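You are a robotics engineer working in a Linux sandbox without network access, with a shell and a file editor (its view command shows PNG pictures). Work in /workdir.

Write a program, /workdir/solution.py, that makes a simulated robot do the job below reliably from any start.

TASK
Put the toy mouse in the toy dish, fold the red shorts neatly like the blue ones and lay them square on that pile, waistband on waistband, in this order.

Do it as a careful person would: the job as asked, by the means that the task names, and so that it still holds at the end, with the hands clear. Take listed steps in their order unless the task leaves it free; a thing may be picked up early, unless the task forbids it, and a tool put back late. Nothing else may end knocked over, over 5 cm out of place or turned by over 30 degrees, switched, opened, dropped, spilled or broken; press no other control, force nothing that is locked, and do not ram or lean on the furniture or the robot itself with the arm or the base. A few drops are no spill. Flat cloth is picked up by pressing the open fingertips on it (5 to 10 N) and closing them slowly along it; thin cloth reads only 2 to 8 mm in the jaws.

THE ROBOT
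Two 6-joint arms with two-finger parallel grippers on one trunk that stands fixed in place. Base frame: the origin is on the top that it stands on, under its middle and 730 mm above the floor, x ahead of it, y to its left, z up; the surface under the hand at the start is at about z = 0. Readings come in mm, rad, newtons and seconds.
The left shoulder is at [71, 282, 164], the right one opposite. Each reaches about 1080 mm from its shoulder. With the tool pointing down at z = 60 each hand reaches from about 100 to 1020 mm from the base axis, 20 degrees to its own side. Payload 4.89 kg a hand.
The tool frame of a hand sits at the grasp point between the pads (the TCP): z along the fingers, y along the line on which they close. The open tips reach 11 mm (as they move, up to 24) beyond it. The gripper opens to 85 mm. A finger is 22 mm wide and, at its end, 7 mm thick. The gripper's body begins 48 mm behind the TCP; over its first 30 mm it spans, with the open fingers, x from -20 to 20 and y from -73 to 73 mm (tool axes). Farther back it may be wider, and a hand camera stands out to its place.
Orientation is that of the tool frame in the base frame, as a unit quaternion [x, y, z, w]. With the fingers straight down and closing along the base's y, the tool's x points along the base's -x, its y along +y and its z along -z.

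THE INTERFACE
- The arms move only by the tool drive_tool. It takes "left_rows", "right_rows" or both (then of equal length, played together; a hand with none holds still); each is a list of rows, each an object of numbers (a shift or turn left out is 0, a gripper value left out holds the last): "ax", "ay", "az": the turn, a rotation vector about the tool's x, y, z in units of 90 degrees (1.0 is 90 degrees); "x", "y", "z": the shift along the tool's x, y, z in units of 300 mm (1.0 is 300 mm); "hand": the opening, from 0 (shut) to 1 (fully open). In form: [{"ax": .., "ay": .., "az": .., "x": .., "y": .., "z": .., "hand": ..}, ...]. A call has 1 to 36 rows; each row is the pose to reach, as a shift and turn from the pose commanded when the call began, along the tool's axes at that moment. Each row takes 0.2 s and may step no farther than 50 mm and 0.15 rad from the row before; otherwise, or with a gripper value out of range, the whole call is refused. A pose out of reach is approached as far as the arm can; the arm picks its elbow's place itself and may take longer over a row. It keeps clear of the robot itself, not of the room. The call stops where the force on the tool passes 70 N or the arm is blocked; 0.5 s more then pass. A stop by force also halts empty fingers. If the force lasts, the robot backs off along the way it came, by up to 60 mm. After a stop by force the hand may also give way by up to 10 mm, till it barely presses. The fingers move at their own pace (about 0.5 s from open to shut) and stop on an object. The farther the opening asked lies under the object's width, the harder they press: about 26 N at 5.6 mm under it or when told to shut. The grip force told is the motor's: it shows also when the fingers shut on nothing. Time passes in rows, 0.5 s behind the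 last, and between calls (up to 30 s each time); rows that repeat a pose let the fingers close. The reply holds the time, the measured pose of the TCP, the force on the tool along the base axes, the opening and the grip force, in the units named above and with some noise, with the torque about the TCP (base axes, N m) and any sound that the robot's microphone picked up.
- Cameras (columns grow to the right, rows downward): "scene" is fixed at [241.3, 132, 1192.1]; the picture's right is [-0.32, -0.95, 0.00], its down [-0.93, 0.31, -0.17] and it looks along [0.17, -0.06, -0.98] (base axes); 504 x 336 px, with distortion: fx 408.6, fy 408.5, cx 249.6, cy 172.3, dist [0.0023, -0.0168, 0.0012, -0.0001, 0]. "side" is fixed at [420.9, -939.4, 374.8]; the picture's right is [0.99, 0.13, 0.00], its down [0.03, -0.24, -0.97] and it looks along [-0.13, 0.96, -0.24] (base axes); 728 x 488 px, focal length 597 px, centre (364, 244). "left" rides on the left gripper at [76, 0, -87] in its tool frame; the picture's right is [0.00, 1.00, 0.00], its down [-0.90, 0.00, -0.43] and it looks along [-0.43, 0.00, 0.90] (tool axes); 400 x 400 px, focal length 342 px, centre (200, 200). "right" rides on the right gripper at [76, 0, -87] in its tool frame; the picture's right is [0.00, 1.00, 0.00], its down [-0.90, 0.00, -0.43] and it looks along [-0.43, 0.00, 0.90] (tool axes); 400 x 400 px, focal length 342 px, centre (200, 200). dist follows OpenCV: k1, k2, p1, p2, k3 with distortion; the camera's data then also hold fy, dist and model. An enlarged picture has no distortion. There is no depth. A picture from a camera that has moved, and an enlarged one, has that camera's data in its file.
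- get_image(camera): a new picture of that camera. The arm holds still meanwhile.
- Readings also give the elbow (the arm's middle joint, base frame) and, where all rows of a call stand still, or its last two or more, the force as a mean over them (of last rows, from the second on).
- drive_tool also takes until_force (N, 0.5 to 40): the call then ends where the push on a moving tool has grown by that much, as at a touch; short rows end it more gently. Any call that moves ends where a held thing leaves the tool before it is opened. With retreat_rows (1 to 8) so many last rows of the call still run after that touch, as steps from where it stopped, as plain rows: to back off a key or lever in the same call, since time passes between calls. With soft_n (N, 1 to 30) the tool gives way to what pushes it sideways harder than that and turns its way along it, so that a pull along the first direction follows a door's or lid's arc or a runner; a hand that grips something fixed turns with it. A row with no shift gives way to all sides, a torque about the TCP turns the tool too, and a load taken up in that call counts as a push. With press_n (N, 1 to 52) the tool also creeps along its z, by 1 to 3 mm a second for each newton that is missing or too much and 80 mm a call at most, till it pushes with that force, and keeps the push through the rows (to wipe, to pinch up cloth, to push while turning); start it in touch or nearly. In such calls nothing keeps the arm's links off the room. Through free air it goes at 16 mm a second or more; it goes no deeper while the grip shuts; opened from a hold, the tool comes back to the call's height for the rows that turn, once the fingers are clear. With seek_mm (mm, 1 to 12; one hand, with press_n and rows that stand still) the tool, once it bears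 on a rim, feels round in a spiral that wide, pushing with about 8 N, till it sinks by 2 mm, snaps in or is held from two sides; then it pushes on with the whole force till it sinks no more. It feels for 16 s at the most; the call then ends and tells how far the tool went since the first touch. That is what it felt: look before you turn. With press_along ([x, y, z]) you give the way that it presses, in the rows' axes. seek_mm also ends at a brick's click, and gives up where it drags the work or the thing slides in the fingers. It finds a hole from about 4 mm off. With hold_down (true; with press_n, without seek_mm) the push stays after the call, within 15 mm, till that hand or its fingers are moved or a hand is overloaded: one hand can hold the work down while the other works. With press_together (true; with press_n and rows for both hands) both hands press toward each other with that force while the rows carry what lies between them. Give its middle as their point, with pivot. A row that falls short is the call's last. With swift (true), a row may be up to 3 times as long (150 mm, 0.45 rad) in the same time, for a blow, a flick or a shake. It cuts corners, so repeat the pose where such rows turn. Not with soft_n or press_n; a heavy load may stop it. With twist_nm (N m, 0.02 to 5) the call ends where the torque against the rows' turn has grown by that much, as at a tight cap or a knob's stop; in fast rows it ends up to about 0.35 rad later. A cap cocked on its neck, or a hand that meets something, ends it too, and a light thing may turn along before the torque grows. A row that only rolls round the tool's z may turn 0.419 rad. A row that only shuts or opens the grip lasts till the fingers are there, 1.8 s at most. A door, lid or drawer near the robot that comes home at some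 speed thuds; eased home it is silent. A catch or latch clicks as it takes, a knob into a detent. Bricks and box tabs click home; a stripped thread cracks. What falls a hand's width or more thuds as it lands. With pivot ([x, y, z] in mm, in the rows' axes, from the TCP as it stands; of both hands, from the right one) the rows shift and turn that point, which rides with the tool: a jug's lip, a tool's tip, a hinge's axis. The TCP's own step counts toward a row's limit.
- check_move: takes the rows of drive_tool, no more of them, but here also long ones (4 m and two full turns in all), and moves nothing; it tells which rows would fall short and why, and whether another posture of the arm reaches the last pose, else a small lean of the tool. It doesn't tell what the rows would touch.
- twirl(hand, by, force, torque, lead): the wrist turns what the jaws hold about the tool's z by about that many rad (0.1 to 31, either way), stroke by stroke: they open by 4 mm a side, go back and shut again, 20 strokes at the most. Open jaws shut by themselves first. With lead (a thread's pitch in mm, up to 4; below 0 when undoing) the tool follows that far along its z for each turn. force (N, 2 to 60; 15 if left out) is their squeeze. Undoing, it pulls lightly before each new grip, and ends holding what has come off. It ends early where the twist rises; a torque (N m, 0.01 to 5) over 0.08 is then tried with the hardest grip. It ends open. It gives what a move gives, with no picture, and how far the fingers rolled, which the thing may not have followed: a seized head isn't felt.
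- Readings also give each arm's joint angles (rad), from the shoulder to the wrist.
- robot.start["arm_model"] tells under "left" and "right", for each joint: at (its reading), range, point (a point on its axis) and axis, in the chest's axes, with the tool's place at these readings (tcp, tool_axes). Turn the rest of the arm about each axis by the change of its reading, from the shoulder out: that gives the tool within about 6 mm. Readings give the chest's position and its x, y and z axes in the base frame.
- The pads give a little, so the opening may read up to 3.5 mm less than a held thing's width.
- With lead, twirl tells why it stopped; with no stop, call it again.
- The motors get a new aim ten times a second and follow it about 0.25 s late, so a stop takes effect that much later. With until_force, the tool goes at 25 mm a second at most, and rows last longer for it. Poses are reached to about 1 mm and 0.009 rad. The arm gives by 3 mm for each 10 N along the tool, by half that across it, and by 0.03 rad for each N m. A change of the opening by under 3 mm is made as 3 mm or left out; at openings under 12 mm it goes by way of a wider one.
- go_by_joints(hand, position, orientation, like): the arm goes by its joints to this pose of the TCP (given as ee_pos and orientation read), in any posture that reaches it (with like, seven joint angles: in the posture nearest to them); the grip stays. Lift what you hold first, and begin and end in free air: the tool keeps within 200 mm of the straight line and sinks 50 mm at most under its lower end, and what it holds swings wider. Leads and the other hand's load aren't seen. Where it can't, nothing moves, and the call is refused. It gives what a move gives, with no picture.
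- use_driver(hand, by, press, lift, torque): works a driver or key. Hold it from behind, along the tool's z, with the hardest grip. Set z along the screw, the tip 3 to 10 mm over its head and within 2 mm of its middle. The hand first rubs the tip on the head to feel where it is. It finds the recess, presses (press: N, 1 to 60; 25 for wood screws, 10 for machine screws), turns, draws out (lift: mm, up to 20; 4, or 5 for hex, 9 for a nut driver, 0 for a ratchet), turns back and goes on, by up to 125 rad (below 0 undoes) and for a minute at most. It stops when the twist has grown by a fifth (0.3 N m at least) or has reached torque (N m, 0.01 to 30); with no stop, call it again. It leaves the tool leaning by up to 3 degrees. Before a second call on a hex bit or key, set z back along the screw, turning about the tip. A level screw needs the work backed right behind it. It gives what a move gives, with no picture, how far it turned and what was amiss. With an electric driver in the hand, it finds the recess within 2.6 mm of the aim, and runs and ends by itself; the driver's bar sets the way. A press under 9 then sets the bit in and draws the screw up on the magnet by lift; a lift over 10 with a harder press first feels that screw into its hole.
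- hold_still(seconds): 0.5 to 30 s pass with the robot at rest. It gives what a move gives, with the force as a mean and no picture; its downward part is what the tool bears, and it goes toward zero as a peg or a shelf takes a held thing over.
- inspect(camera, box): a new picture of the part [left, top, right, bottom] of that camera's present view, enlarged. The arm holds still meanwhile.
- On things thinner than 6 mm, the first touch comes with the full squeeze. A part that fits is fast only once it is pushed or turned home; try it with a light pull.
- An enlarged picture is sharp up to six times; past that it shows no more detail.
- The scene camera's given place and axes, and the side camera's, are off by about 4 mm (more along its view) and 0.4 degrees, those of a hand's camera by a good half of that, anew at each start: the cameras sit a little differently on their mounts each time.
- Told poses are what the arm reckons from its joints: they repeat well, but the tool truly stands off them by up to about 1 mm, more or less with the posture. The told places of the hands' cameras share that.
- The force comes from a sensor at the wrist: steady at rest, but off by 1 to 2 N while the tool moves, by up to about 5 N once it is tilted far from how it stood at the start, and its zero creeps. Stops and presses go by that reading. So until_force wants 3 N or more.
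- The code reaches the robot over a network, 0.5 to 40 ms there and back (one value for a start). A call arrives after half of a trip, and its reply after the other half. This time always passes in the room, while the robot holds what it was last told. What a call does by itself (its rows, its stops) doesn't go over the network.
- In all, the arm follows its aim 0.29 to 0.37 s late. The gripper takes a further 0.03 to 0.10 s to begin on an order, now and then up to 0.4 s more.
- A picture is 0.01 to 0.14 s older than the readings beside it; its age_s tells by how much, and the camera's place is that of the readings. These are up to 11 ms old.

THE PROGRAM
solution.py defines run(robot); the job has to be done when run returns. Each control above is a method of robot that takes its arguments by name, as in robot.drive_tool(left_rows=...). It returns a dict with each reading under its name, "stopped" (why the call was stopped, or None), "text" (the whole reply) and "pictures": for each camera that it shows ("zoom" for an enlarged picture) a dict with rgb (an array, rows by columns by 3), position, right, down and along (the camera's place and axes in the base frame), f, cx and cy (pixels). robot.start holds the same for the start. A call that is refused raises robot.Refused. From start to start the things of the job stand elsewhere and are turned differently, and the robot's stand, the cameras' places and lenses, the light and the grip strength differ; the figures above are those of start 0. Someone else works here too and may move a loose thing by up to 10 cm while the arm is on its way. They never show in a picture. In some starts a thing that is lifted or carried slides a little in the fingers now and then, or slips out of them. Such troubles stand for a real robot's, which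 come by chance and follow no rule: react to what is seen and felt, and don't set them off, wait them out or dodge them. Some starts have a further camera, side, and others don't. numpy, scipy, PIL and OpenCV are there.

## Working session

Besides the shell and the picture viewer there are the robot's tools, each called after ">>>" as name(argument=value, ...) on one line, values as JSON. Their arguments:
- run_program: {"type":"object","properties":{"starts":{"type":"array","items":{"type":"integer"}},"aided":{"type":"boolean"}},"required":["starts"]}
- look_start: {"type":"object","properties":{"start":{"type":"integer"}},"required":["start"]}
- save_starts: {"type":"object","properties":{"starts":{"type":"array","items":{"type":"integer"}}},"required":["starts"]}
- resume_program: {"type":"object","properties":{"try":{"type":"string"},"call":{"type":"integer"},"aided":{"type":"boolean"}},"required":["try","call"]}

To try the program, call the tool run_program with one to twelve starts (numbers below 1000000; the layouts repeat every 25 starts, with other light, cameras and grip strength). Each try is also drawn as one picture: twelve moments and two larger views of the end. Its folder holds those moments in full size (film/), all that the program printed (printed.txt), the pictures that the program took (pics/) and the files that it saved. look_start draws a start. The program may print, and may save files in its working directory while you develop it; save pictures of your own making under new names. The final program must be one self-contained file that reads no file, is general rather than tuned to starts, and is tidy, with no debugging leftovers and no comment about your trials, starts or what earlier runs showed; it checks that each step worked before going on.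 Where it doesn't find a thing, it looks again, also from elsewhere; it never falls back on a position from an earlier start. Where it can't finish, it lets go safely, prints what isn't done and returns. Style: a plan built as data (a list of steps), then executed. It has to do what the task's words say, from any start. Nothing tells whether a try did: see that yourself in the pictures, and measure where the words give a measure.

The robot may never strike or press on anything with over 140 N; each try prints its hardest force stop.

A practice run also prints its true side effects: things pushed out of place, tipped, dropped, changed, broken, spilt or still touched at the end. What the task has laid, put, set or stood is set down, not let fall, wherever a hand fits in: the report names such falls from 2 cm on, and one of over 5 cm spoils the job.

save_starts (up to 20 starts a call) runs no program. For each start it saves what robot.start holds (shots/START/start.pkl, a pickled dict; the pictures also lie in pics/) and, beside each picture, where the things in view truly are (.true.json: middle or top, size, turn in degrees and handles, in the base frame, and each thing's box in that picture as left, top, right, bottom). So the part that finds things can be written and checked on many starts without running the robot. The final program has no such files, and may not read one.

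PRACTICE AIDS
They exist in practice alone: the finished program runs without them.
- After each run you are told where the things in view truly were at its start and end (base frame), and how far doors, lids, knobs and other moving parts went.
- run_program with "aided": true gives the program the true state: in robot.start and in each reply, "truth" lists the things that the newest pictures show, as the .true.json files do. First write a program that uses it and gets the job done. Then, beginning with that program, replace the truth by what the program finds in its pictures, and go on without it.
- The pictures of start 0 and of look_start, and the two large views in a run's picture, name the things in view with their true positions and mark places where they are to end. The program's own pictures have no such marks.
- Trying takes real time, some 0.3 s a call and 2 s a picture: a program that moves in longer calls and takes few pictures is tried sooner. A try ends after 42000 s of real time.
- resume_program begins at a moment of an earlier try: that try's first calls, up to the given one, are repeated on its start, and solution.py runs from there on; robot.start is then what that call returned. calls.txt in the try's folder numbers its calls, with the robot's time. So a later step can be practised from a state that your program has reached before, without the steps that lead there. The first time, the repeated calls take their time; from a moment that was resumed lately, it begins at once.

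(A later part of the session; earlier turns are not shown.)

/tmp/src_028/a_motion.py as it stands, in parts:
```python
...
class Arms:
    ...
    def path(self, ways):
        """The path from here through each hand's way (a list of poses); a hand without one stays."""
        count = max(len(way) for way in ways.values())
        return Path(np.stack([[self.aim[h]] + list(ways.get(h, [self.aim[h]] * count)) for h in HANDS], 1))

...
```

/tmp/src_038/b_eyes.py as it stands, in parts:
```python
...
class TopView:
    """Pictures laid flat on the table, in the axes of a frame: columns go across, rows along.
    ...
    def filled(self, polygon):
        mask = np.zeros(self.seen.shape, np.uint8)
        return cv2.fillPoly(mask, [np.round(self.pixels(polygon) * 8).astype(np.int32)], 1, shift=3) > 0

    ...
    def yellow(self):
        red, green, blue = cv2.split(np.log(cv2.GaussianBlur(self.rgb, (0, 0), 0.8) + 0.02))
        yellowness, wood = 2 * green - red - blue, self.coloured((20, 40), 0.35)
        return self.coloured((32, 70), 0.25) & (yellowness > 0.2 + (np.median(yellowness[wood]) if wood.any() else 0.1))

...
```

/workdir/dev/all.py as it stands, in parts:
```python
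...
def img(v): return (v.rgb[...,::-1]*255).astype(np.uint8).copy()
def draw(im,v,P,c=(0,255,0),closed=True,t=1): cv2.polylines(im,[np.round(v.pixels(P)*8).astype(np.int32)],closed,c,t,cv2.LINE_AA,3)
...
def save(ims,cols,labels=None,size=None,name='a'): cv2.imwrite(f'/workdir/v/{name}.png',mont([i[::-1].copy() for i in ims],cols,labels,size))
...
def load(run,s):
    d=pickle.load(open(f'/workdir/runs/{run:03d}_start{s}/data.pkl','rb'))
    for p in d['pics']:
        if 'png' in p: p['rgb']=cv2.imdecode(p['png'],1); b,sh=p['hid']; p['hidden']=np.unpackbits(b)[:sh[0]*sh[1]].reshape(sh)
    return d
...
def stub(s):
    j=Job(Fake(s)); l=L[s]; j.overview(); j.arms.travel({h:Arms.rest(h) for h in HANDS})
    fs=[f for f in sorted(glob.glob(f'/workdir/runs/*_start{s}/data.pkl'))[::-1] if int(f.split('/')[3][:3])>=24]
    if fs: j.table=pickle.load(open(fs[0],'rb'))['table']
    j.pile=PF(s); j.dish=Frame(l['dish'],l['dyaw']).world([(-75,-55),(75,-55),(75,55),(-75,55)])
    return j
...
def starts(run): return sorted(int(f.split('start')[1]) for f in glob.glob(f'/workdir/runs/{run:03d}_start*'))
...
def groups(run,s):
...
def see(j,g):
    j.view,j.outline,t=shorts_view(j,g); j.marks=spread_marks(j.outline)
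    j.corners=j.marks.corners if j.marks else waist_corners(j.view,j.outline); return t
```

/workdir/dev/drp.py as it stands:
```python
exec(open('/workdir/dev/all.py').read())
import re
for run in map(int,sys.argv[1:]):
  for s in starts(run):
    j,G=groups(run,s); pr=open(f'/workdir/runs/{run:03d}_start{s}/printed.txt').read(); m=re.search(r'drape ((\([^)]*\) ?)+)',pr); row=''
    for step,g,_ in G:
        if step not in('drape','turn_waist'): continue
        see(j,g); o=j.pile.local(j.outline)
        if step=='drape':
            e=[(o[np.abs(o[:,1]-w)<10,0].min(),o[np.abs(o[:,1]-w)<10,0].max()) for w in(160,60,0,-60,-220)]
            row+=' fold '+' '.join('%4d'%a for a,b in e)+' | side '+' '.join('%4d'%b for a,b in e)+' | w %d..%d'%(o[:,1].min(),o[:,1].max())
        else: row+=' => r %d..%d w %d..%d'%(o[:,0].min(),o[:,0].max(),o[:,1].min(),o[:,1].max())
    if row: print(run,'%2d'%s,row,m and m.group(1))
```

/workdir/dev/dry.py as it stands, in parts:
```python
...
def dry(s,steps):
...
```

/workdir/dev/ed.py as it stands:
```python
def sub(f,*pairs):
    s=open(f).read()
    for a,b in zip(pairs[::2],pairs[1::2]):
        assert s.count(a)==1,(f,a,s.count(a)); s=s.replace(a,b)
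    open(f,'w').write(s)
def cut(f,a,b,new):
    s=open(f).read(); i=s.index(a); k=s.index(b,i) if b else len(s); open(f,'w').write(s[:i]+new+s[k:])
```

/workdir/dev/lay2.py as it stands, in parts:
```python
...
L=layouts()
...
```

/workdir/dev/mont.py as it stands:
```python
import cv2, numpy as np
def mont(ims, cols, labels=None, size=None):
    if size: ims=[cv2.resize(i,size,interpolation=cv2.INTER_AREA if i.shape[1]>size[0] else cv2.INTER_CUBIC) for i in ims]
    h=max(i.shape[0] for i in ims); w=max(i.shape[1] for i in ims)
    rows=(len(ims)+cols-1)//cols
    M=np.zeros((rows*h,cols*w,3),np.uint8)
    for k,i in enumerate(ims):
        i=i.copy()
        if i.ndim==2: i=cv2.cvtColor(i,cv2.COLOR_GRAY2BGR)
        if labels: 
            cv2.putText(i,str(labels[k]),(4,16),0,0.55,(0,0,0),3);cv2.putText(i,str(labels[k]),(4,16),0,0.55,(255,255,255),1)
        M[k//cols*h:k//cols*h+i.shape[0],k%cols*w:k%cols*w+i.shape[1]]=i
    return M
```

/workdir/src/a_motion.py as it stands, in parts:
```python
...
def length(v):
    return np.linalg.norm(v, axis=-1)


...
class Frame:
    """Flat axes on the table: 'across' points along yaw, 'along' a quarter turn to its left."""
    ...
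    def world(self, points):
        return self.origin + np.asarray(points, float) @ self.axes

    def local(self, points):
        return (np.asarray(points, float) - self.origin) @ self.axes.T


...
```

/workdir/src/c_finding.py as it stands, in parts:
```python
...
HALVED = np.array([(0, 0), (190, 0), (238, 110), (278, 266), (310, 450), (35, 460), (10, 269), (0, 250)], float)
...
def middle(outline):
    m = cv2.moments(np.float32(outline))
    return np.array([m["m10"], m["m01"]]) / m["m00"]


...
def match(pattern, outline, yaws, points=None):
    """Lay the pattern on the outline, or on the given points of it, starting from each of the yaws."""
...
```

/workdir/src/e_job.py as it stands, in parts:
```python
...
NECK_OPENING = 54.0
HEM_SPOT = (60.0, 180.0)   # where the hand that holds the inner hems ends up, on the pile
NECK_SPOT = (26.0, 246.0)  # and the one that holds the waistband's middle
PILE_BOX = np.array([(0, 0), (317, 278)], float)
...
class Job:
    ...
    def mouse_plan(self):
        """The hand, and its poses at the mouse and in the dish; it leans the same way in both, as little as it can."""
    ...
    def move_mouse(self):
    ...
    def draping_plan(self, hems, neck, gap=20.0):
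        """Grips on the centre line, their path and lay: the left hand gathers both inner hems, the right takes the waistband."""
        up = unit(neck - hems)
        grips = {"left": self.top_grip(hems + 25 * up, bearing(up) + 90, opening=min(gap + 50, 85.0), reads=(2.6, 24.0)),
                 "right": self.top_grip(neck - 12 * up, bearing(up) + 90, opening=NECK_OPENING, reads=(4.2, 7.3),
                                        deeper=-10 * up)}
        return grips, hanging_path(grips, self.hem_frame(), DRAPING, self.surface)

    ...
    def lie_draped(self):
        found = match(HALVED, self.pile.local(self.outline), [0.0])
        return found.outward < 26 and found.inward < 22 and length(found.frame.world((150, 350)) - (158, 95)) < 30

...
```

>>> run_program(starts=[2,6,7,10,17,30,33,37,44,45,48,49], aided=true)

```text
start 2: the program ran to its end; ended at 208 s after 126 calls; force stops 0; side effects: none; picture: runs/041_start2/film.png
truly, at the start (base frame, mm): toy mouse middle [659.0, 310.0, 45.0], turned 81.0 degrees; toy dish top [103.0, -188.0, 4.0], turned 58.0 degrees; red shorts middle [276.0, 151.0, 34.0], its own corners (two of the hem, then the upper outer ends) [[299.0, 111.0, 1.0], [388.0, 206.0, 1.0], [316.0, 281.0, 5.0], [191.0, 199.0, 2.0]], the middle of its top edge [317.0, 217.0, 1.0], 18% lying open; folded blue shorts middle [630.0, 338.0, 24.0], turned -43.0 degrees; folded blue shorts middle [627.0, 316.0, 8.0], turned -45.0 degrees
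truly, at the end (base frame, mm): toy mouse middle [97.0, -188.0, 17.0], turned -121.0 degrees; toy dish top [103.0, -188.0, 4.0], turned 58.0 degrees; red shorts middle [603.0, 341.0, 44.0], its own corners (two of the hem, then the upper outer ends) [[767.0, 299.0, 37.0], [764.0, 287.0, 51.0], [725.0, 402.0, 34.0], [696.0, 402.0, 67.0]], the middle of its top edge [599.0, 531.0, 52.0], 28% lying open
move_m open_u (l3.6) spread (l4.8 r4.0) close_ (l2.8) drape (l4.0 r6.8) turn_w (l5.2 r6.8) [5.2 6.4] [5.2 6.0]
L2 r -7..302 w 5..268 t208
real 1931 s

start 6: the program ran to its end; ended at 220 s after 141 calls; force stops 0; side effects: none; picture: runs/041_start6/film.png
truly, at the start (base frame, mm): toy mouse middle [761.0, 269.0, 45.0], turned 74.0 degrees; toy dish top [299.0, -300.0, 4.0], turned 53.0 degrees; red shorts middle [366.0, 142.0, 34.0], its own corners (two of the hem, then the upper outer ends) [[390.0, 102.0, 1.0], [476.0, 200.0, 1.0], [403.0, 273.0, 5.0], [279.0, 189.0, 2.0]], the middle of its top edge [405.0, 210.0, 1.0], 18% lying open; folded blue shorts middle [736.0, 301.0, 24.0], turned -50.0 degrees; folded blue shorts middle [725.0, 283.0, 8.0], turned -53.0 degrees
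truly, at the end (base frame, mm): toy mouse middle [297.0, -296.0, 17.0], turned -141.0 degrees; toy dish top [299.0, -300.0, 4.0], turned 53.0 degrees; red shorts middle [705.0, 305.0, 43.0], its own corners (two of the hem, then the upper outer ends) [[865.0, 236.0, 34.0], [862.0, 228.0, 46.0], [840.0, 352.0, 33.0], [811.0, 358.0, 62.0]], the middle of its top edge [726.0, 491.0, 51.0], 29% lying open
move_m open_u (l5.1) spread (l4.8 r4.8) close_ (l3.3) drape (l3.9 r8.1) (r7.5) (r5.1) turn_w (l5.1 r5.1) [5.1 5.1] [5.1 4.8]
L6 r -11..308 w -3..265 t219
real 2076 s

start 7: the program ran to its end; ended at 200 s after 129 calls; force stops 0; side effects: none; picture: runs/041_start7/film.png
truly, at the start (base frame, mm): toy mouse middle [779.0, 299.0, 45.0], turned 83.0 degrees; toy dish top [285.0, -175.0, 4.0], turned 74.0 degrees; red shorts middle [364.0, 177.0, 34.0], its own corners (two of the hem, then the upper outer ends) [[382.0, 134.0, 1.0], [481.0, 219.0, 1.0], [419.0, 302.0, 5.0], [284.0, 235.0, 2.0]], the middle of its top edge [412.0, 238.0, 1.0], 18% lying open; folded blue shorts middle [748.0, 327.0, 24.0], turned -41.0 degrees; folded blue shorts middle [745.0, 306.0, 8.0], turned -43.0 degrees; toy dish middle [285.0, -175.0, 15.0], turned 74.0 degrees
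truly, at the end (base frame, mm): toy mouse middle [287.0, -173.0, 17.0], turned -106.0 degrees; toy dish top [285.0, -175.0, 4.0], turned 74.0 degrees; red shorts middle [727.0, 329.0, 43.0], its own corners (two of the hem, then the upper outer ends) [[892.0, 276.0, 34.0], [891.0, 282.0, 45.0], [856.0, 397.0, 35.0], [821.0, 411.0, 63.0]], the middle of its top edge [715.0, 524.0, 44.0], 29% lying open
move_m open_u (l4.4) spread (l4.4 r4.1) close_ (l2.4) drape (l4.1 r7.1) turn_w (l4.8 r4.8) [4.8 4.8] [4.8 4.8]
L7 r -7..312 w 7..272 t200
real 1889 s

start 10: the program ran to its end; ended at 216 s after 136 calls; force stops 0; side effects: none; picture: runs/041_start10/film.png
truly, at the start (base frame, mm): toy mouse middle [556.0, 373.0, 45.0], turned 116.0 degrees; toy dish top [636.0, -444.0, 4.0], turned 83.0 degrees; red shorts middle [360.0, 6.0, 34.0], its own corners (two of the hem, then the upper outer ends) [[406.0, -4.0, 1.0], [396.0, 126.0, 1.0], [292.0, 124.0, 5.0], [267.0, -24.0, 2.0]], the middle of its top edge [340.0, 82.0, 1.0], 18% lying open; folded blue shorts middle [516.0, 379.0, 24.0], turned -8.0 degrees; folded blue shorts middle [518.0, 361.0, 8.0], turned -10.0 degrees; toy dish middle [636.0, -444.0, 15.0], turned 83.0 degrees
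truly, at the end (base frame, mm): toy mouse middle [638.0, -442.0, 17.0], turned 84.0 degrees; toy dish top [636.0, -444.0, 4.0], turned 83.0 degrees; red shorts middle [489.0, 370.0, 44.0], its own corners (two of the hem, then the upper outer ends) [[631.0, 433.0, 49.0], [661.0, 406.0, 42.0], [555.0, 493.0, 33.0], [540.0, 469.0, 56.0]], the middle of its top edge [390.0, 524.0, 52.0], 29% lying open; folded blue shorts middle [516.0, 379.0, 24.0], turned -8.0 degrees
move_m open_u (l3.1) spread (l4.4 r4.0) close_ (l2.3) drape (l4.0 r7.6) (r6.7) turn_w (l4.8 r5.7) [4.4 5.7] [4.4 5.7]
L10 r -13..308 w 4..279 t215
real 1930 s

start 17: the program ran to its end; ended at 211 s after 124 calls; force stops 0; side effects: none; picture: runs/041_start17/film.png
truly, at the start (base frame, mm): toy mouse middle [748.0, 448.0, 45.0], turned 85.0 degrees; toy dish top [235.0, -236.0, 4.0], turned 53.0 degrees; red shorts middle [422.0, 197.0, 34.0], its own corners (two of the hem, then the upper outer ends) [[455.0, 163.0, 1.0], [518.0, 277.0, 1.0], [430.0, 333.0, 5.0], [328.0, 223.0, 2.0]], the middle of its top edge [447.0, 271.0, 1.0], 18% lying open; folded blue shorts middle [716.0, 475.0, 24.0], turned -38.0 degrees; folded blue shorts middle [712.0, 455.0, 8.0], turned -41.0 degrees; toy dish middle [235.0, -236.0, 15.0], turned 53.0 degrees
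truly, at the end (base frame, mm): toy mouse middle [230.0, -232.0, 17.0], turned -128.0 degrees; toy dish top [235.0, -236.0, 4.0], turned 53.0 degrees; red shorts middle [683.0, 477.0, 43.0], its own corners (two of the hem, then the upper outer ends) [[845.0, 441.0, 34.0], [855.0, 411.0, 45.0], [802.0, 564.0, 34.0], [759.0, 567.0, 55.0]], the middle of its top edge [645.0, 665.0, 53.0], 31% lying open
move_m open_u (l3.2) spread (l8.5 r8.8) close_ (l2.5) drape (l3.5 r4.5) turn_w (l5.2 r5.5) [4.8 5.5] [4.8 4.0]
L17 r -19..327 w -1..275 t211
real 1877 s

start 30: the program ran to its end; ended at 434 s after 312 calls; force stops 0; side effects: clean shorts is still touched; picture: runs/041_start30/film.png
truly, at the start (base frame, mm): toy mouse middle [387.0, 570.0, 45.0], turned 133.0 degrees; toy dish top [461.0, -193.0, 4.0], turned 77.0 degrees; red shorts middle [326.0, 190.0, 34.0], its own corners (two of the hem, then the upper outer ends) [[373.0, 187.0, 1.0], [344.0, 314.0, 1.0], [242.0, 297.0, 5.0], [238.0, 147.0, 2.0]], the middle of its top edge [295.0, 262.0, 1.0], 18% lying open; folded blue shorts middle [346.0, 564.0, 24.0], turned 9.0 degrees; folded blue shorts middle [357.0, 549.0, 8.0], turned 7.0 degrees; toy dish middle [461.0, -193.0, 15.0], turned 77.0 degrees
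truly, at the end (base frame, mm): toy mouse middle [459.0, -186.0, 17.0], turned -103.0 degrees; toy dish top [461.0, -193.0, 4.0], turned 77.0 degrees; red shorts middle [276.0, 552.0, 28.0], its own corners (two of the hem, then the upper outer ends) [[444.0, 738.0, 2.0], [443.0, 758.0, 9.0], [311.0, 322.0, 32.0], [281.0, 329.0, 1.0]], the middle of its top edge [134.0, 348.0, 15.0], 45% lying open; folded blue shorts middle [346.0, 564.0, 24.0], turned 9.0 degrees; folded blue shorts middle [357.0, 549.0, 8.0], turned 7.0 degrees; toy fish middle [503.0, -815.0, 13.0], turned 175.0 degrees; label feeder middle [334.0, -860.0, 40.0], turned 90.0 degrees; pate can middle [605.0, -815.0, 17.0], turned 90.0 degrees
Stopped: the red shorts was not found.
Not done: fold the red shorts onto the pile.
move_m open_u (l1.9) spread (l2.9 r3.6) close_ (l2.4) drape (l4.0 r7.2) open_u (l4.3)
L5 r 6..300 w -255..225 t434
real 3768 s

start 33: the program ran to its end; ended at 211 s after 132 calls; force stops 0; side effects: none; picture: runs/041_start33/film.png
truly, at the start (base frame, mm): toy mouse middle [566.0, 360.0, 45.0], turned 133.0 degrees; toy dish top [662.0, -345.0, 4.0], turned 123.0 degrees; red shorts middle [354.0, -32.0, 34.0], its own corners (two of the hem, then the upper outer ends) [[396.0, -51.0, 1.0], [414.0, 78.0, 1.0], [312.0, 98.0, 5.0], [256.0, -41.0, 2.0]], the middle of its top edge [349.0, 46.0, 1.0], 18% lying open; toy dish middle [662.0, -345.0, 15.0], turned 123.0 degrees; folded blue shorts middle [526.0, 355.0, 24.0], turned 9.0 degrees; folded blue shorts middle [536.0, 339.0, 8.0], turned 6.0 degrees
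truly, at the end (base frame, mm): toy mouse middle [655.0, -336.0, 17.0], turned 124.0 degrees; toy dish top [662.0, -345.0, 4.0], turned 123.0 degrees; red shorts middle [508.0, 336.0, 43.0], its own corners (two of the hem, then the upper outer ends) [[644.0, 435.0, 34.0], [647.0, 438.0, 46.0], [547.0, 474.0, 38.0], [515.0, 457.0, 63.0]], the middle of its top edge [357.0, 455.0, 48.0], 29% lying open
move_m open_u (l3.7) spread (l3.1 r3.7) close_ (l8.7) drape (l4.0 r8.4) (r6.8) turn_w (l4.3 r6.8) [4.0 6.8] [4.0 6.8]
L8 r -7..299 w 8..270 t211
real 2040 s

start 37: the program ran to its end; ended at 207 s after 127 calls; force stops 0; side effects: none; picture: runs/041_start37/film.png
truly, at the start (base frame, mm): toy mouse middle [760.0, 404.0, 45.0], turned 79.0 degrees; toy dish top [253.0, -184.0, 4.0], turned 52.0 degrees; red shorts middle [456.0, 170.0, 34.0], its own corners (two of the hem, then the upper outer ends) [[481.0, 130.0, 1.0], [566.0, 229.0, 1.0], [490.0, 301.0, 5.0], [368.0, 214.0, 2.0]], the middle of its top edge [494.0, 238.0, 1.0], 18% lying open; folded blue shorts middle [731.0, 434.0, 24.0], turned -45.0 degrees; folded blue shorts middle [728.0, 410.0, 8.0], turned -47.0 degrees
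truly, at the end (base frame, mm): toy mouse middle [249.0, -183.0, 17.0], turned -129.0 degrees; toy dish top [253.0, -184.0, 4.0], turned 52.0 degrees; red shorts middle [711.0, 439.0, 44.0], its own corners (two of the hem, then the upper outer ends) [[877.0, 391.0, 41.0], [873.0, 369.0, 44.0], [843.0, 505.0, 34.0], [806.0, 508.0, 58.0]], the middle of its top edge [717.0, 621.0, 54.0], 29% lying open
move_m open_u (l3.2) spread (l6.8 r2.8) close_ (l2.4) drape (l4.0 r6.4) turn_w (l4.8 r6.4) [4.8 6.4] [4.8 6.4]
L12 r -13..300 w 8..274 t206
real 1901 s

start 44: the program ran to its end; ended at 212 s after 127 calls; force stops 0; side effects: none; picture: runs/041_start44/film.png
truly, at the start (base frame, mm): toy mouse middle [594.0, 383.0, 45.0], turned 130.0 degrees; toy dish top [566.0, -476.0, 4.0], turned 53.0 degrees; red shorts middle [393.0, -12.0, 34.0], its own corners (two of the hem, then the upper outer ends) [[439.0, -16.0, 1.0], [414.0, 111.0, 1.0], [311.0, 97.0, 5.0], [304.0, -53.0, 2.0]], the middle of its top edge [363.0, 60.0, 1.0], 18% lying open; folded blue shorts middle [554.0, 379.0, 24.0], turned 6.0 degrees; folded blue shorts middle [565.0, 363.0, 8.0], turned 4.0 degrees; toy dish middle [566.0, -476.0, 15.0], turned 53.0 degrees
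truly, at the end (base frame, mm): toy mouse middle [568.0, -474.0, 17.0], turned 113.0 degrees; toy dish top [566.0, -476.0, 4.0], turned 53.0 degrees; red shorts middle [534.0, 369.0, 44.0], its own corners (two of the hem, then the upper outer ends) [[682.0, 450.0, 34.0], [687.0, 451.0, 41.0], [573.0, 506.0, 39.0], [539.0, 495.0, 61.0]], the middle of its top edge [387.0, 498.0, 50.0], 29% lying open; toy dish middle [566.0, -476.0, 15.0], turned 53.0 degrees
move_m open_u (l4.8) spread (l7.0 r3.5) close_ (l2.6) drape (l4.5 r7.0) turn_w (l5.1 r4.5) [5.1 4.5] [5.1 3.8]
L19 r -5..310 w 12..284 t211
real 1908 s

start 45: the program ran to its end; ended at 229 s after 142 calls; force stops 0; side effects: none; picture: runs/041_start45/film.png
truly, at the start (base frame, mm): toy mouse middle [717.0, 453.0, 45.0], turned 76.0 degrees; toy dish top [296.0, -122.0, 4.0], turned 25.0 degrees; red shorts middle [371.0, 241.0, 34.0], its own corners (two of the hem, then the upper outer ends) [[391.0, 199.0, 1.0], [487.0, 288.0, 1.0], [420.0, 368.0, 5.0], [289.0, 295.0, 2.0]], the middle of its top edge [417.0, 304.0, 1.0], 18% lying open; folded blue shorts middle [690.0, 484.0, 24.0], turned -48.0 degrees; folded blue shorts middle [682.0, 463.0, 8.0], turned -50.0 degrees; toy dish middle [296.0, -122.0, 15.0], turned 25.0 degrees
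truly, at the end (base frame, mm): toy mouse middle [293.0, -124.0, 17.0], turned 24.0 degrees; toy dish top [296.0, -122.0, 4.0], turned 25.0 degrees; red shorts middle [662.0, 489.0, 44.0], its own corners (two of the hem, then the upper outer ends) [[822.0, 431.0, 34.0], [828.0, 420.0, 41.0], [792.0, 531.0, 36.0], [750.0, 550.0, 61.0]], the middle of its top edge [688.0, 674.0, 51.0], 29% lying open
move_m open_u (l5.3) spread (l5.6 r4.7) close_ (r2.5) drape (l4.0 r7.8) (r8.4) (r6.5) turn_w (l8.1 r5.9) [4.3 4.0] [4.3 4.0]
L20 r -14..304 w 3..270 t229
real 2076 s

start 48: the program ran to its end; ended at 278 s after 167 calls; force stops 0; side effects: none; picture: runs/041_start48/film.png
truly, at the start (base frame, mm): toy mouse middle [574.0, 375.0, 45.0], turned 138.0 degrees; toy dish top [678.0, -359.0, 4.0], turned 72.0 degrees; red shorts middle [337.0, -13.0, 34.0], its own corners (two of the hem, then the upper outer ends) [[383.0, -21.0, 1.0], [365.0, 108.0, 1.0], [261.0, 100.0, 5.0], [245.0, -49.0, 2.0]], the middle of its top edge [311.0, 61.0, 1.0], 18% lying open; folded blue shorts middle [534.0, 366.0, 24.0], turned 15.0 degrees; folded blue shorts middle [542.0, 350.0, 8.0], turned 12.0 degrees; toy dish middle [678.0, -359.0, 15.0], turned 72.0 degrees
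truly, at the end (base frame, mm): toy mouse middle [674.0, -352.0, 17.0], turned 86.0 degrees; toy dish top [678.0, -359.0, 4.0], turned 72.0 degrees; red shorts middle [517.0, 347.0, 44.0], its own corners (two of the hem, then the upper outer ends) [[633.0, 461.0, 41.0], [655.0, 455.0, 44.0], [540.0, 494.0, 39.0], [510.0, 468.0, 53.0]], the middle of its top edge [356.0, 451.0, 49.0], 29% lying open
Could not carry the mouse to the dish: no clear way for the arms.
move_m move_m open_u (l4.6) spread (l2.7 r3.4) close_ (l3.4) drape (l6.8 r8.4) (r7.6) (r5.7) turn_w (l4.6 r7.6) [4.6 6.8] [4.6 6.8]
L23 r -8..307 w 11..275 t277
real 2100 s

start 49: the program ran to its end; ended at 227 s after 144 calls; force stops 0; side effects: none; picture: runs/041_start49/film.png
truly, at the start (base frame, mm): toy mouse middle [526.0, 342.0, 45.0], turned 129.0 degrees; toy dish top [620.0, -485.0, 4.0], turned 66.0 degrees; red shorts middle [296.0, -65.0, 34.0], its own corners (two of the hem, then the upper outer ends) [[342.0, -63.0, 1.0], [298.0, 59.0, 1.0], [198.0, 30.0, 5.0], [213.0, -119.0, 2.0]], the middle of its top edge [255.0, 2.0, 1.0], 18% lying open; toy dish middle [620.0, -485.0, 15.0], turned 66.0 degrees; folded blue shorts middle [485.0, 340.0, 24.0], turned 5.0 degrees; folded blue shorts middle [498.0, 323.0, 8.0], turned 2.0 degrees
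truly, at the end (base frame, mm): toy mouse middle [618.0, -481.0, 17.0], turned -114.0 degrees; toy dish top [620.0, -485.0, 4.0], turned 66.0 degrees; red shorts middle [465.0, 328.0, 44.0], its own corners (two of the hem, then the upper outer ends) [[602.0, 408.0, 46.0], [628.0, 405.0, 45.0], [511.0, 460.0, 39.0], [471.0, 445.0, 62.0]], the middle of its top edge [323.0, 463.0, 47.0], 30% lying open; toy dish middle [620.0, -485.0, 15.0], turned 66.0 degrees
move_m open_u (l7.9) spread (l4.0 r4.4) close_ (r3.3) drape (l5.3 r8.8) (r7.9) (r7.3) turn_w (l4.8 r4.8) [4.4 4.8] [4.4 4.8]
L24 r -9..312 w 9..280 t226
real 2089 s
```

```bash
cd /workdir && python3 dev/last.py 6 41
```

```text
(no output)
```

View /workdir/v/a.png

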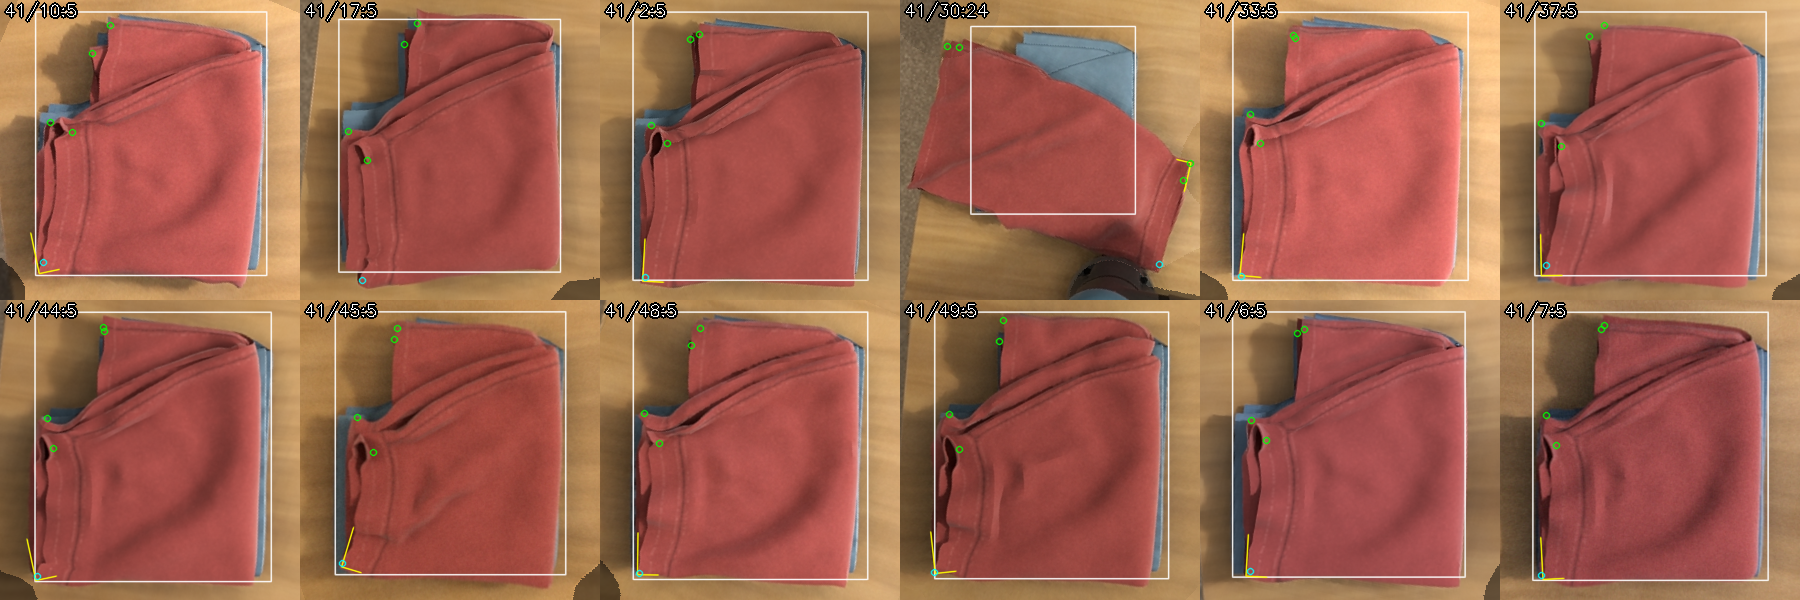

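```bash
cd /workdir && cat > /tmp/v.py <<'E'
exec(open('/workdir/dev/all.py').read())
j,G=groups(41,30); see(j,G[4][1]); f=match(HALVED,j.pile.local(j.outline),[0.0]); print(f[1:],f.frame.origin,f.frame.yaw,f.frame.world((150,350)))
for s in starts(41):
    j,G=groups(41,s); see(j,G[4][1]); f=match(HALVED,j.pile.local(j.outline),[0.0]); print(s,np.array(f[1:]),f.frame.world((150,350)),end='; ')
E
python3 /tmp/v.py; echo; python3 dev/drp.py 41; FROM=1 python3 dev/vw.py 41 uncover,spread,close_legs,drape 4 17,30; grep -B3 -A1 "release<put_back" runs/041_start48/log.txt | cut -c1-170 | head
```

```text
(np.float64(5.617650690581272), np.float64(19.33960917408856), np.float64(22.796167373657227)) [  15.5 -251.2] 1.3288752515915185 [157.3 102.2]
2 [ 4.6 11.9 14.8] [157.2 104.1]; 6 [ 4.6 14.9  8.7] [155.7  98.9]; 7 [3.2 8.6 6.6] [158.6  92.1]; 10 [ 5.2 15.9 13.1] [157.6  99.4]; 17 [ 4.6 16.8 11.1] [166.9  87.5]; 30 [ 5.6 19.3 22.8] [157.3 102.2]; 33 [ 3.8  8.9 15. ] [149.5  99.8]; 37 [ 3.4 12.3 11.9] [153.2 106.1]; 44 [3.  8.4 8.6] [159.4  94.4]; 45 [ 3.1 10.7  6.9] [154.6 100. ]; 48 [ 3.1  9.8 11.4] [149.2  98.4]; 49 [ 5.  16.   6.3] [158.1 101.9]; 
41  2  fold   30   33   15   17    6 | side  299  295  280  275  204 | w -252..220 => r -7..302 w 5..268 (l4.0 r6.8) 
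41  6  fold   28   23    7    4   -3 | side  307  300  276  272  203 | w -265..212 => r -11..308 w -3..265 (l3.9 r8.1) (r7.5) (r5.1) 
41  7  fold   34   29   12   10    1 | side  308  300  282  274  215 | w -266..202 => r -7..312 w 7..272 (l4.1 r7.1) 
41 10  fold   32   30    8   11   -4 | side  308  300  277  267  197 | w -259..215 => r -13..308 w 4..279 (l4.0 r7.6) (r6.7) 
41 17  fold   34   34   19   17    9 | side  321  317  299  289  220 | w -274..198 => r -19..326 w -1..275 (l3.5 r4.5) 
41 30  fold   25   28   26   11    6 | side  297  300  286  280  212 | w -255..225 (l4.0 r7.2) 
41 33  fold   23   21    3    5   -2 | side  291  289  273  266  199 | w -258..211 => r -7..299 w 8..270 (l4.0 r8.4) (r6.8) 
41 37  fold   25   17    8    7    0 | side  301  291  273  271  199 | w -253..220 => r -13..299 w 8..275 (l4.0 r6.4) 
41 44  fold   35   30   13   10    4 | side  311  299  280  276  212 | w -262..205 => r -6..309 w 12..284 (l4.5 r7.0) 
41 45  fold   24   18    6    5    2 | side  305  298  282  275  210 | w -256..210 => r -14..304 w 3..270 (l4.0 r7.8) (r8.4) (r6.5) 
41 48  fold   24   12    1    0   -5 | side  298  289  274  269  201 | w -260..210 => r -8..306 w 11..275 (l6.8 r8.4) (r7.6) (r5.7) 
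41 49  fold   27   20    9    4    0 | side  312  309  290  284  209 | w -255..217 => r -9..312 w 9..280 (l5.3 r8.8) (r7.9) (r7.3) 
24 t46.4(58) put_back<carry_out  | l [579, 371, 37, 47, 18, -17] F[ 0.8 -0.5  0.1] o21.7 | r [432, -635, 360, 45, 0, 0] F[ 0.5  0.4 -0.3] o85.1
RELEASE ('left', 'right') [21.7, 85.1] span 1017
25 t47.6(60) grip<release<release  | l [579, 371, 37, 47, 18, -17] F[ 0.2 -0.6  0.4] o31.5 | r [432, -634, 360, 45, 0, 0] F[ 0.4  0.5 -0.2] o32.3
26 t48.9(61) release<release<put_back  | l [579, 371, 107, 47, 16, -15] F[-0.2  0.  -0.1] o31.5 | r [432, -634, 430, 45, 0, 0] F[ 0.1  0.1 -0.7] o32.3
27 t52.3(64) travel<look<seek  | l [583, 358, 347, 30, -13, 22] F[-0.5  1.  -0.3] o85.1 | r [432, -635, 360, 45, 0, 0] F[0.2 0.5 0. ] o32.3
```

View /workdir/v/a.png

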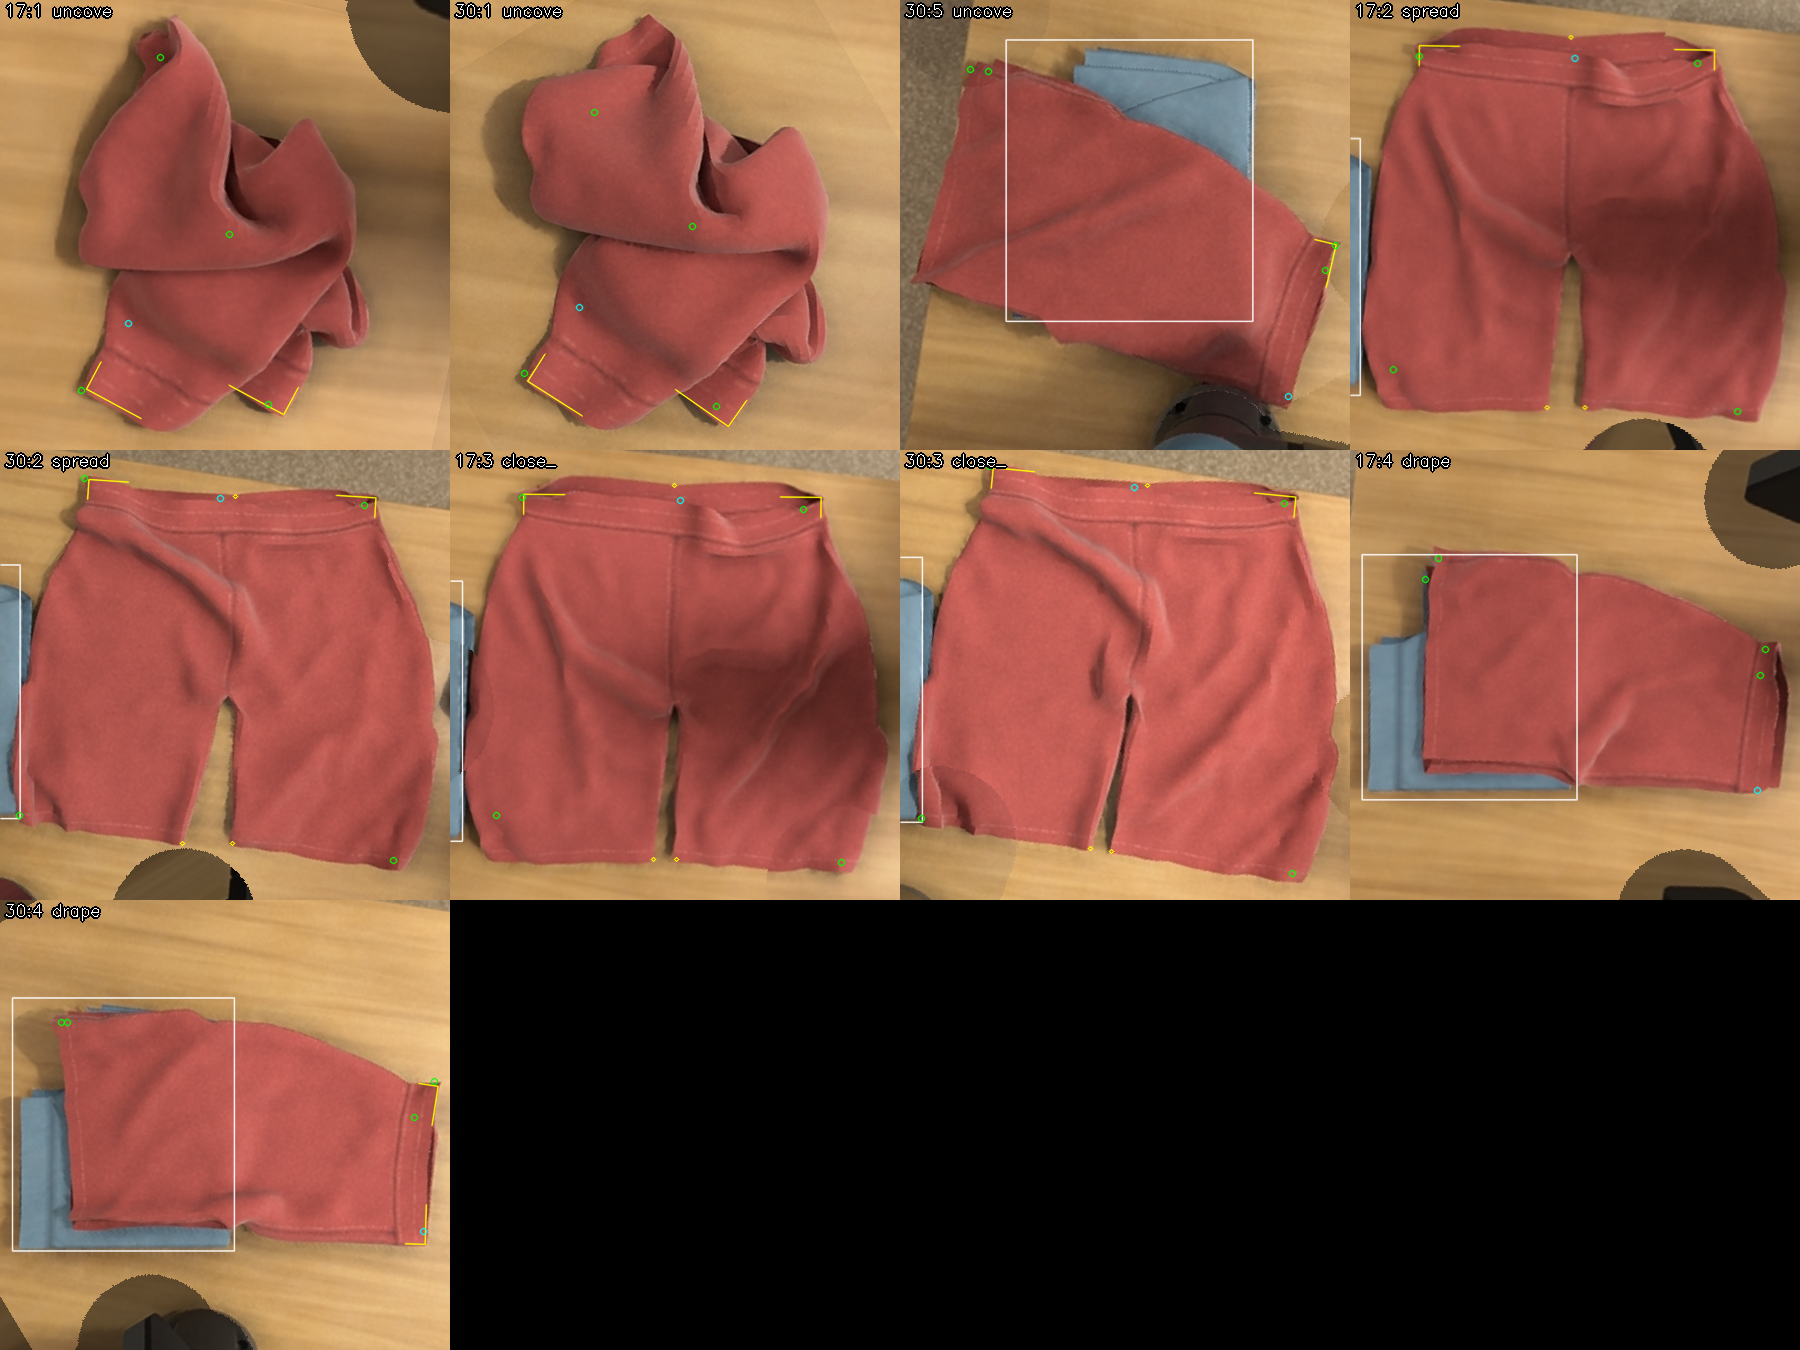

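```bash
cd /workdir && python3 - <<'E'
exec(open('/workdir/dev/ed.py').read())
E='/workdir/src/e_job.py'
sub(E,'found.inward < 22 and','found.inward < 34 and','reads=(4.2, 7.3)','reads=(4.8, 7.3)','HEM_SPOT = (60.0, 180.0)','HEM_SPOT = (64.0, 180.0)','NECK_SPOT = (26.0, 246.0)','NECK_SPOT = (30.0, 246.0)')
E
sed -n 1,30p dev/lay2.py | cut -c1-200 | head -12; cat > dev/drym.py <<'E'
exec(open('/workdir/dev/dry.py').read())
rng=np.random.default_rng(1)
for s in map(int,sys.argv[1:]):
    row=[]
    for k in range(8):
        j=stub(s); l=L[s]; j.mouse=Frame(np.array(l['mouse'][:2])+rng.normal(0,3 if k<4 else 40,2),l['myaw']+rng.normal(0,3 if k<4 else 40)); j.dish=j.dish+rng.normal(0,3 if k<6 else 50,2)
        j.eyes.picture=lambda h:None; j.mouse_in=lambda p,sp:j.mouse; j.over_dish=lambda h,p:p; j.arms.opening=lambda h:20
        try:
            h,pick,place=j.mouse_plan(); j.move_mouse(); row.append('%s%d'%(h[0],length(pick[4:])))
        except Trouble as t: row.append('FAIL(%s %s)'%(str(t)[:8],[f.name for f in traceback.extract_tb(t.__traceback__)][2:4]))
    print(s,*row,flush=True)
E
python3 -c "
import sys;sys.path.insert(0,'dev')
from lay2 import L;print(L[23])"
```

```text
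import sys;sys.path.insert(0,'/workdir/dev')
from lay import *; from geo import *
from motion import heading,bearing,wrap,BASE
import cv2
L=layouts()
ref=L[4]['own'][:,:2]
for s,l in L.items():
    l['o']=l['c']-158.5*l['r']-139*l['w']
    a=ref-ref.mean(0); b=l['own'][:,:2]-l['own'][:,:2].mean(0)
    ang=np.arctan2((a[:,0]*b[:,1]-a[:,1]*b[:,0]).sum(),(a*b).sum()); R=np.array([[np.cos(ang),-np.sin(ang)],[np.sin(ang),np.cos(ang)]])
    l['hang']=np.degrees(ang); l['res']=np.abs(a@R.T-b).max()
    l['H']=lambda p,R=R,m=l['own'][:,:2].mean(0): (np.array(p,float)-ref.mean(0))@R.T+m
{'c': array([534., 366.]), 'yaw': 15.0, 'r': array([0.97029573, 0.2419219 ]), 'w': array([-0.2419219 ,  0.97029573]), 'dish': array([ 678., -359.]), 'dyaw': 72.0, 'heap': array([337., -13.]), 'own': array([[383., -21.,   1.],
       [365., 108.,   1.],
       [261., 100.,   5.],
       [245., -49.,   2.]]), 'o': array([413.83527087, 192.7842736 ]), 'hang': np.float64(-15.491390419356714), 'res': np.float64(0.6663864011985368), 'H': <function <lambda> at 0x7feba27bafc0>, 'P': <function <lambda> at 0x7feba27bb060>, 'f': <function <lambda> at 0x7feba27bb100>}
```

```bash
cd /workdir && python3 - <<'E'
exec(open('/workdir/dev/ed.py').read())
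sub('/workdir/dev/drym.py',"l=L[s]; j.mouse=Frame(np.array(l['mouse'][:2])+","l=L[s]; t=[t for f in glob.glob(f'/workdir/shots/{s}/pics/*true.json') for t in (lambda d:d if isinstance(d,list) else d['things'])(json.load(open(f))) if t['name']=='toy mouse'][0]; j.mouse=Frame(np.array(t['middle'][:2])+","l['myaw']","[v for k,v in t.items() if 'turn' in k][0]")
E
(python3 dev/drym.py 0 1 2 3 4 5 6 7 8 9 10 11 12 > /tmp/o1 2>&1 & python3 dev/drym.py 13 14 15 16 17 18 19 20 21 22 23 24 > /tmp/o2 2>&1; wait; cat /tmp/o1 /tmp/o2 | cut -c1-250)
```

```text
Traceback (most recent call last):
  File "/workdir/dev/drym.py", line 6, in <module>
    j=stub(s); l=L[s]; t=[t for f in glob.glob(f'/workdir/shots/{s}/pics/*true.json') for t in (lambda d:d if isinstance(d,list) else d['things'])(json.load(open(f))) if t['name']=='toy mouse'][0]; j.mouse=Frame(np.array(t['middle'][:2])+rng.normal(0
                                                                                                                                                                                                                             ~^^^^^^^^^^
KeyError: 'middle'
Traceback (most recent call last):
  File "/workdir/dev/drym.py", line 6, in <module>
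    j=stub(s); l=L[s]; t=[t for f in glob.glob(f'/workdir/shots/{s}/pics/*true.json') for t in (lambda d:d if isinstance(d,list) else d['things'])(json.load(open(f))) if t['name']=='toy mouse'][0]; j.mouse=Frame(np.array(t['middle'][:2])+rng.normal(0
                                                                                                                                                                                                                             ~^^^^^^^^^^
KeyError: 'middle'
```

```bash
cd /workdir && python3 -c "
import json,glob
d=json.load(open(glob.glob('shots/3/pics/*scene*true.json')[0])); print([t for t in (d if isinstance(d,list) else d['things']) if 'mouse' in t['name']])"; sed -i "s/t\['middle'\]/[v for k,v in t.items() if 'mid' in k or 'cent' in k][0]/" dev/drym.py; (python3 dev/drym.py 0 1 2 3 4 5 6 7 8 9 10 11 12 > /tmp/o1 2>&1 & python3 dev/drym.py 13 14 15 16 17 18 19 20 21 22 23 24 > /tmp/o2 2>&1; wait; cat /tmp/o1 /tmp/o2 | cut -c1-250)
```

```text
[{'name': 'toy mouse', 'centre': [753.0, 433.0, 45.0], 'size': [66.0, 30.0, 26.0], 'yaw': 77.0, 'tilt': 0, 'foot_top_z': [32.0, 58.0], 'box': [132, 84, 154, 104]}]
Traceback (most recent call last):
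  File "/workdir/dev/drym.py", line 6, in <module>
    j=stub(s); l=L[s]; t=[t for f in glob.glob(f'/workdir/shots/{s}/pics/*true.json') for t in (lambda d:d if isinstance(d,list) else d['things'])(json.load(open(f))) if t['name']=='toy mouse'][0]; j.mouse=Frame(np.array([v for k,v in t.items() if 'm
                                                                                                                                                                                                                                                          
IndexError: list index out of range
Traceback (most recent call last):
  File "/workdir/dev/drym.py", line 6, in <module>
    j=stub(s); l=L[s]; t=[t for f in glob.glob(f'/workdir/shots/{s}/pics/*true.json') for t in (lambda d:d if isinstance(d,list) else d['things'])(json.load(open(f))) if t['name']=='toy mouse'][0]; j.mouse=Frame(np.array([v for k,v in t.items() if 'm
                                                                                                                                                                                                                                                          
IndexError: list index out of range
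```

```bash
cd /workdir && sed -i "s/\[v for k,v in t.items() if 'turn' in k\]\[0\]/t['yaw']/" dev/drym.py; (python3 dev/drym.py 0 1 2 3 4 5 6 7 8 9 10 11 12 > /tmp/o1 2>&1 & python3 dev/drym.py 13 14 15 16 17 18 19 20 21 22 23 24 > /tmp/o2 2>&1; wait; cat /tmp/o1 /tmp/o2 | sed "s/FAIL(no clear \['move_mouse', /F(/g; s/FAIL(no hand  \[[^]]*\])/NOHAND/g" | cut -c1-200)
```

```text
0 l36 l36 l36 l36 l36 r36 l0 l36
1 l23 l11 l24 l23 l24 l24 l0 l23
2 l23 r24 l24 r24 l24 l24 l24 r23
3 l0 l0 l0 l0 l0 l0 l12 l24
4 r0 l12 r0 r0 r12 r0 l12 r12
5 l0 l0 l0 l0 l0 l0 l0 l0
6 l24 l12 l12 l12 l12 l11 l0 r36
7 l0 l0 l0 l0 l0 l0 l12 l0
8 l24 l24 l24 l24 r23 l24 r12 r24
9 l24 l24 l24 l24 l24 r12 l24 l11
10 r24 r36 r24 r36 r24 r24 r36 r36
11 l12 l11 l24 l24 l24 l24 NOHAND l12
12 l0 l0 l0 l0 l0 l0 l36 l12
13 r36 r35 r36 r36 NOHAND r24 l0 r36
14 l23 l12 l23 l24 l24 l23 l0 l36
15 l11 l11 l12 l11 l12 l12 l0 l23
16 r24 r24 r24 r24 r24 r24 r24 r24
17 l36 l36 l36 l36 l24 l36 l37 l36
18 r12 r0 r11 r0 r12 r0 l11 r0
19 l36 l36 l36 l36 r24 l36 r24 l24
20 l0 l0 l0 l0 l0 l0 l0 l0
21 l0 l0 l0 l0 l0 l0 l0 l0
22 r12 r12 r12 r12 r36 r0 r23 r0
23 l36 l36 l36 l36 l36 l36 r23 l36
24 r24 r24 r24 r24 r24 r24 r12 r12
```

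```bash
cd /workdir && grep -v "^red" runs/041_start48/log.txt | sed -n '17,27p' | sed -E 's/t[0-9.]+\([0-9]+\) //; s/, /,/g; s/ +/ /g; s/\| r .*//' | cut -c1-150; grep -c "over_dish" runs/04[1]_start*/log.txt runs/038*/log.txt | awk -F: '{printf "%s:%s ",substr($1,6,11),$2}'; python3 - <<'E'
exec(open('/workdir/dev/all.py').read())
ims=[];lab=[]
for s in starts(41):
    d=load(41,s)
    for p in d['pics']:
        if p['by'][0]=='over_dish':
            v=TopView([p],Frame(middle(d['dish']),0),260,27.); y=v.yellow(); lab.append('%d %d %d'%(s,(y&~v.filled(d['dish'])).sum()*2.25,y.sum()*2.25)); im=img(v); im[~v.seen]//=3; draw(im,v,d['dish']); ims.append(im)
save(ims,7,lab,(250,250))
E
```

```text
16 grip<move_mouse<act | l [579,371,37,47,18,-16] F[-0.5 -0.5 1.8] o21.7 
17 move_mouse<act<carry_out | l [579,371,107,47,18,-16] F[-0.1 -0.7 0.4] o21.7 
18 travel<hover<move_mouse | l [680,-349,121,27,11,-22] F[ 0.1 -0.4 0. ] o21.7 
19 picture<wrapped<over_dish | l [680,-349,121,27,11,-22] F[ 0.1 -0.4 0. ] o21.7 
20 travel<look<over_dish | l [633,-275,428,-171,10,-32] F[ 0.7 -0.8 -0.4] o21.7 
21 grip<look<over_dish | l [633,-275,428,-171,10,-32] F[ 0.4 -0.9 -0.2] o21.7 
22 picture<wrapped<look | l [633,-275,428,-171,10,-32] F[ 0.4 -0.9 -0.2] o21.7 
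23 put_back<carry_out | l [706,-254,193,29,9,-18] F[ 0.3 -0.7 -0.1] o21.7 
24 put_back<carry_out | l [579,371,37,47,18,-17] F[ 0.8 -0.5 0.1] o21.7 
RELEASE ('left','right') [21.7,85.1] span 1017
25 grip<release<release | l [579,371,37,47,18,-17] F[ 0.2 -0.6 0.4] o31.5 
041_start10:1 041_start17:1 041_start2/:1 041_start30:1 041_start33:1 041_start37:1 041_start44:1 041_start45:1 041_start48:7 041_start49:1 041_start6/:1 041_start7/:1 038_start10:1 038_start11:1 038_start13:1 038_start15:1 038_start16:1 038_start17:1 038_start18:1 038_start2/:1 038_start3/:1 038_start4/:1 038_start6/:1 038_start7/:1 
```

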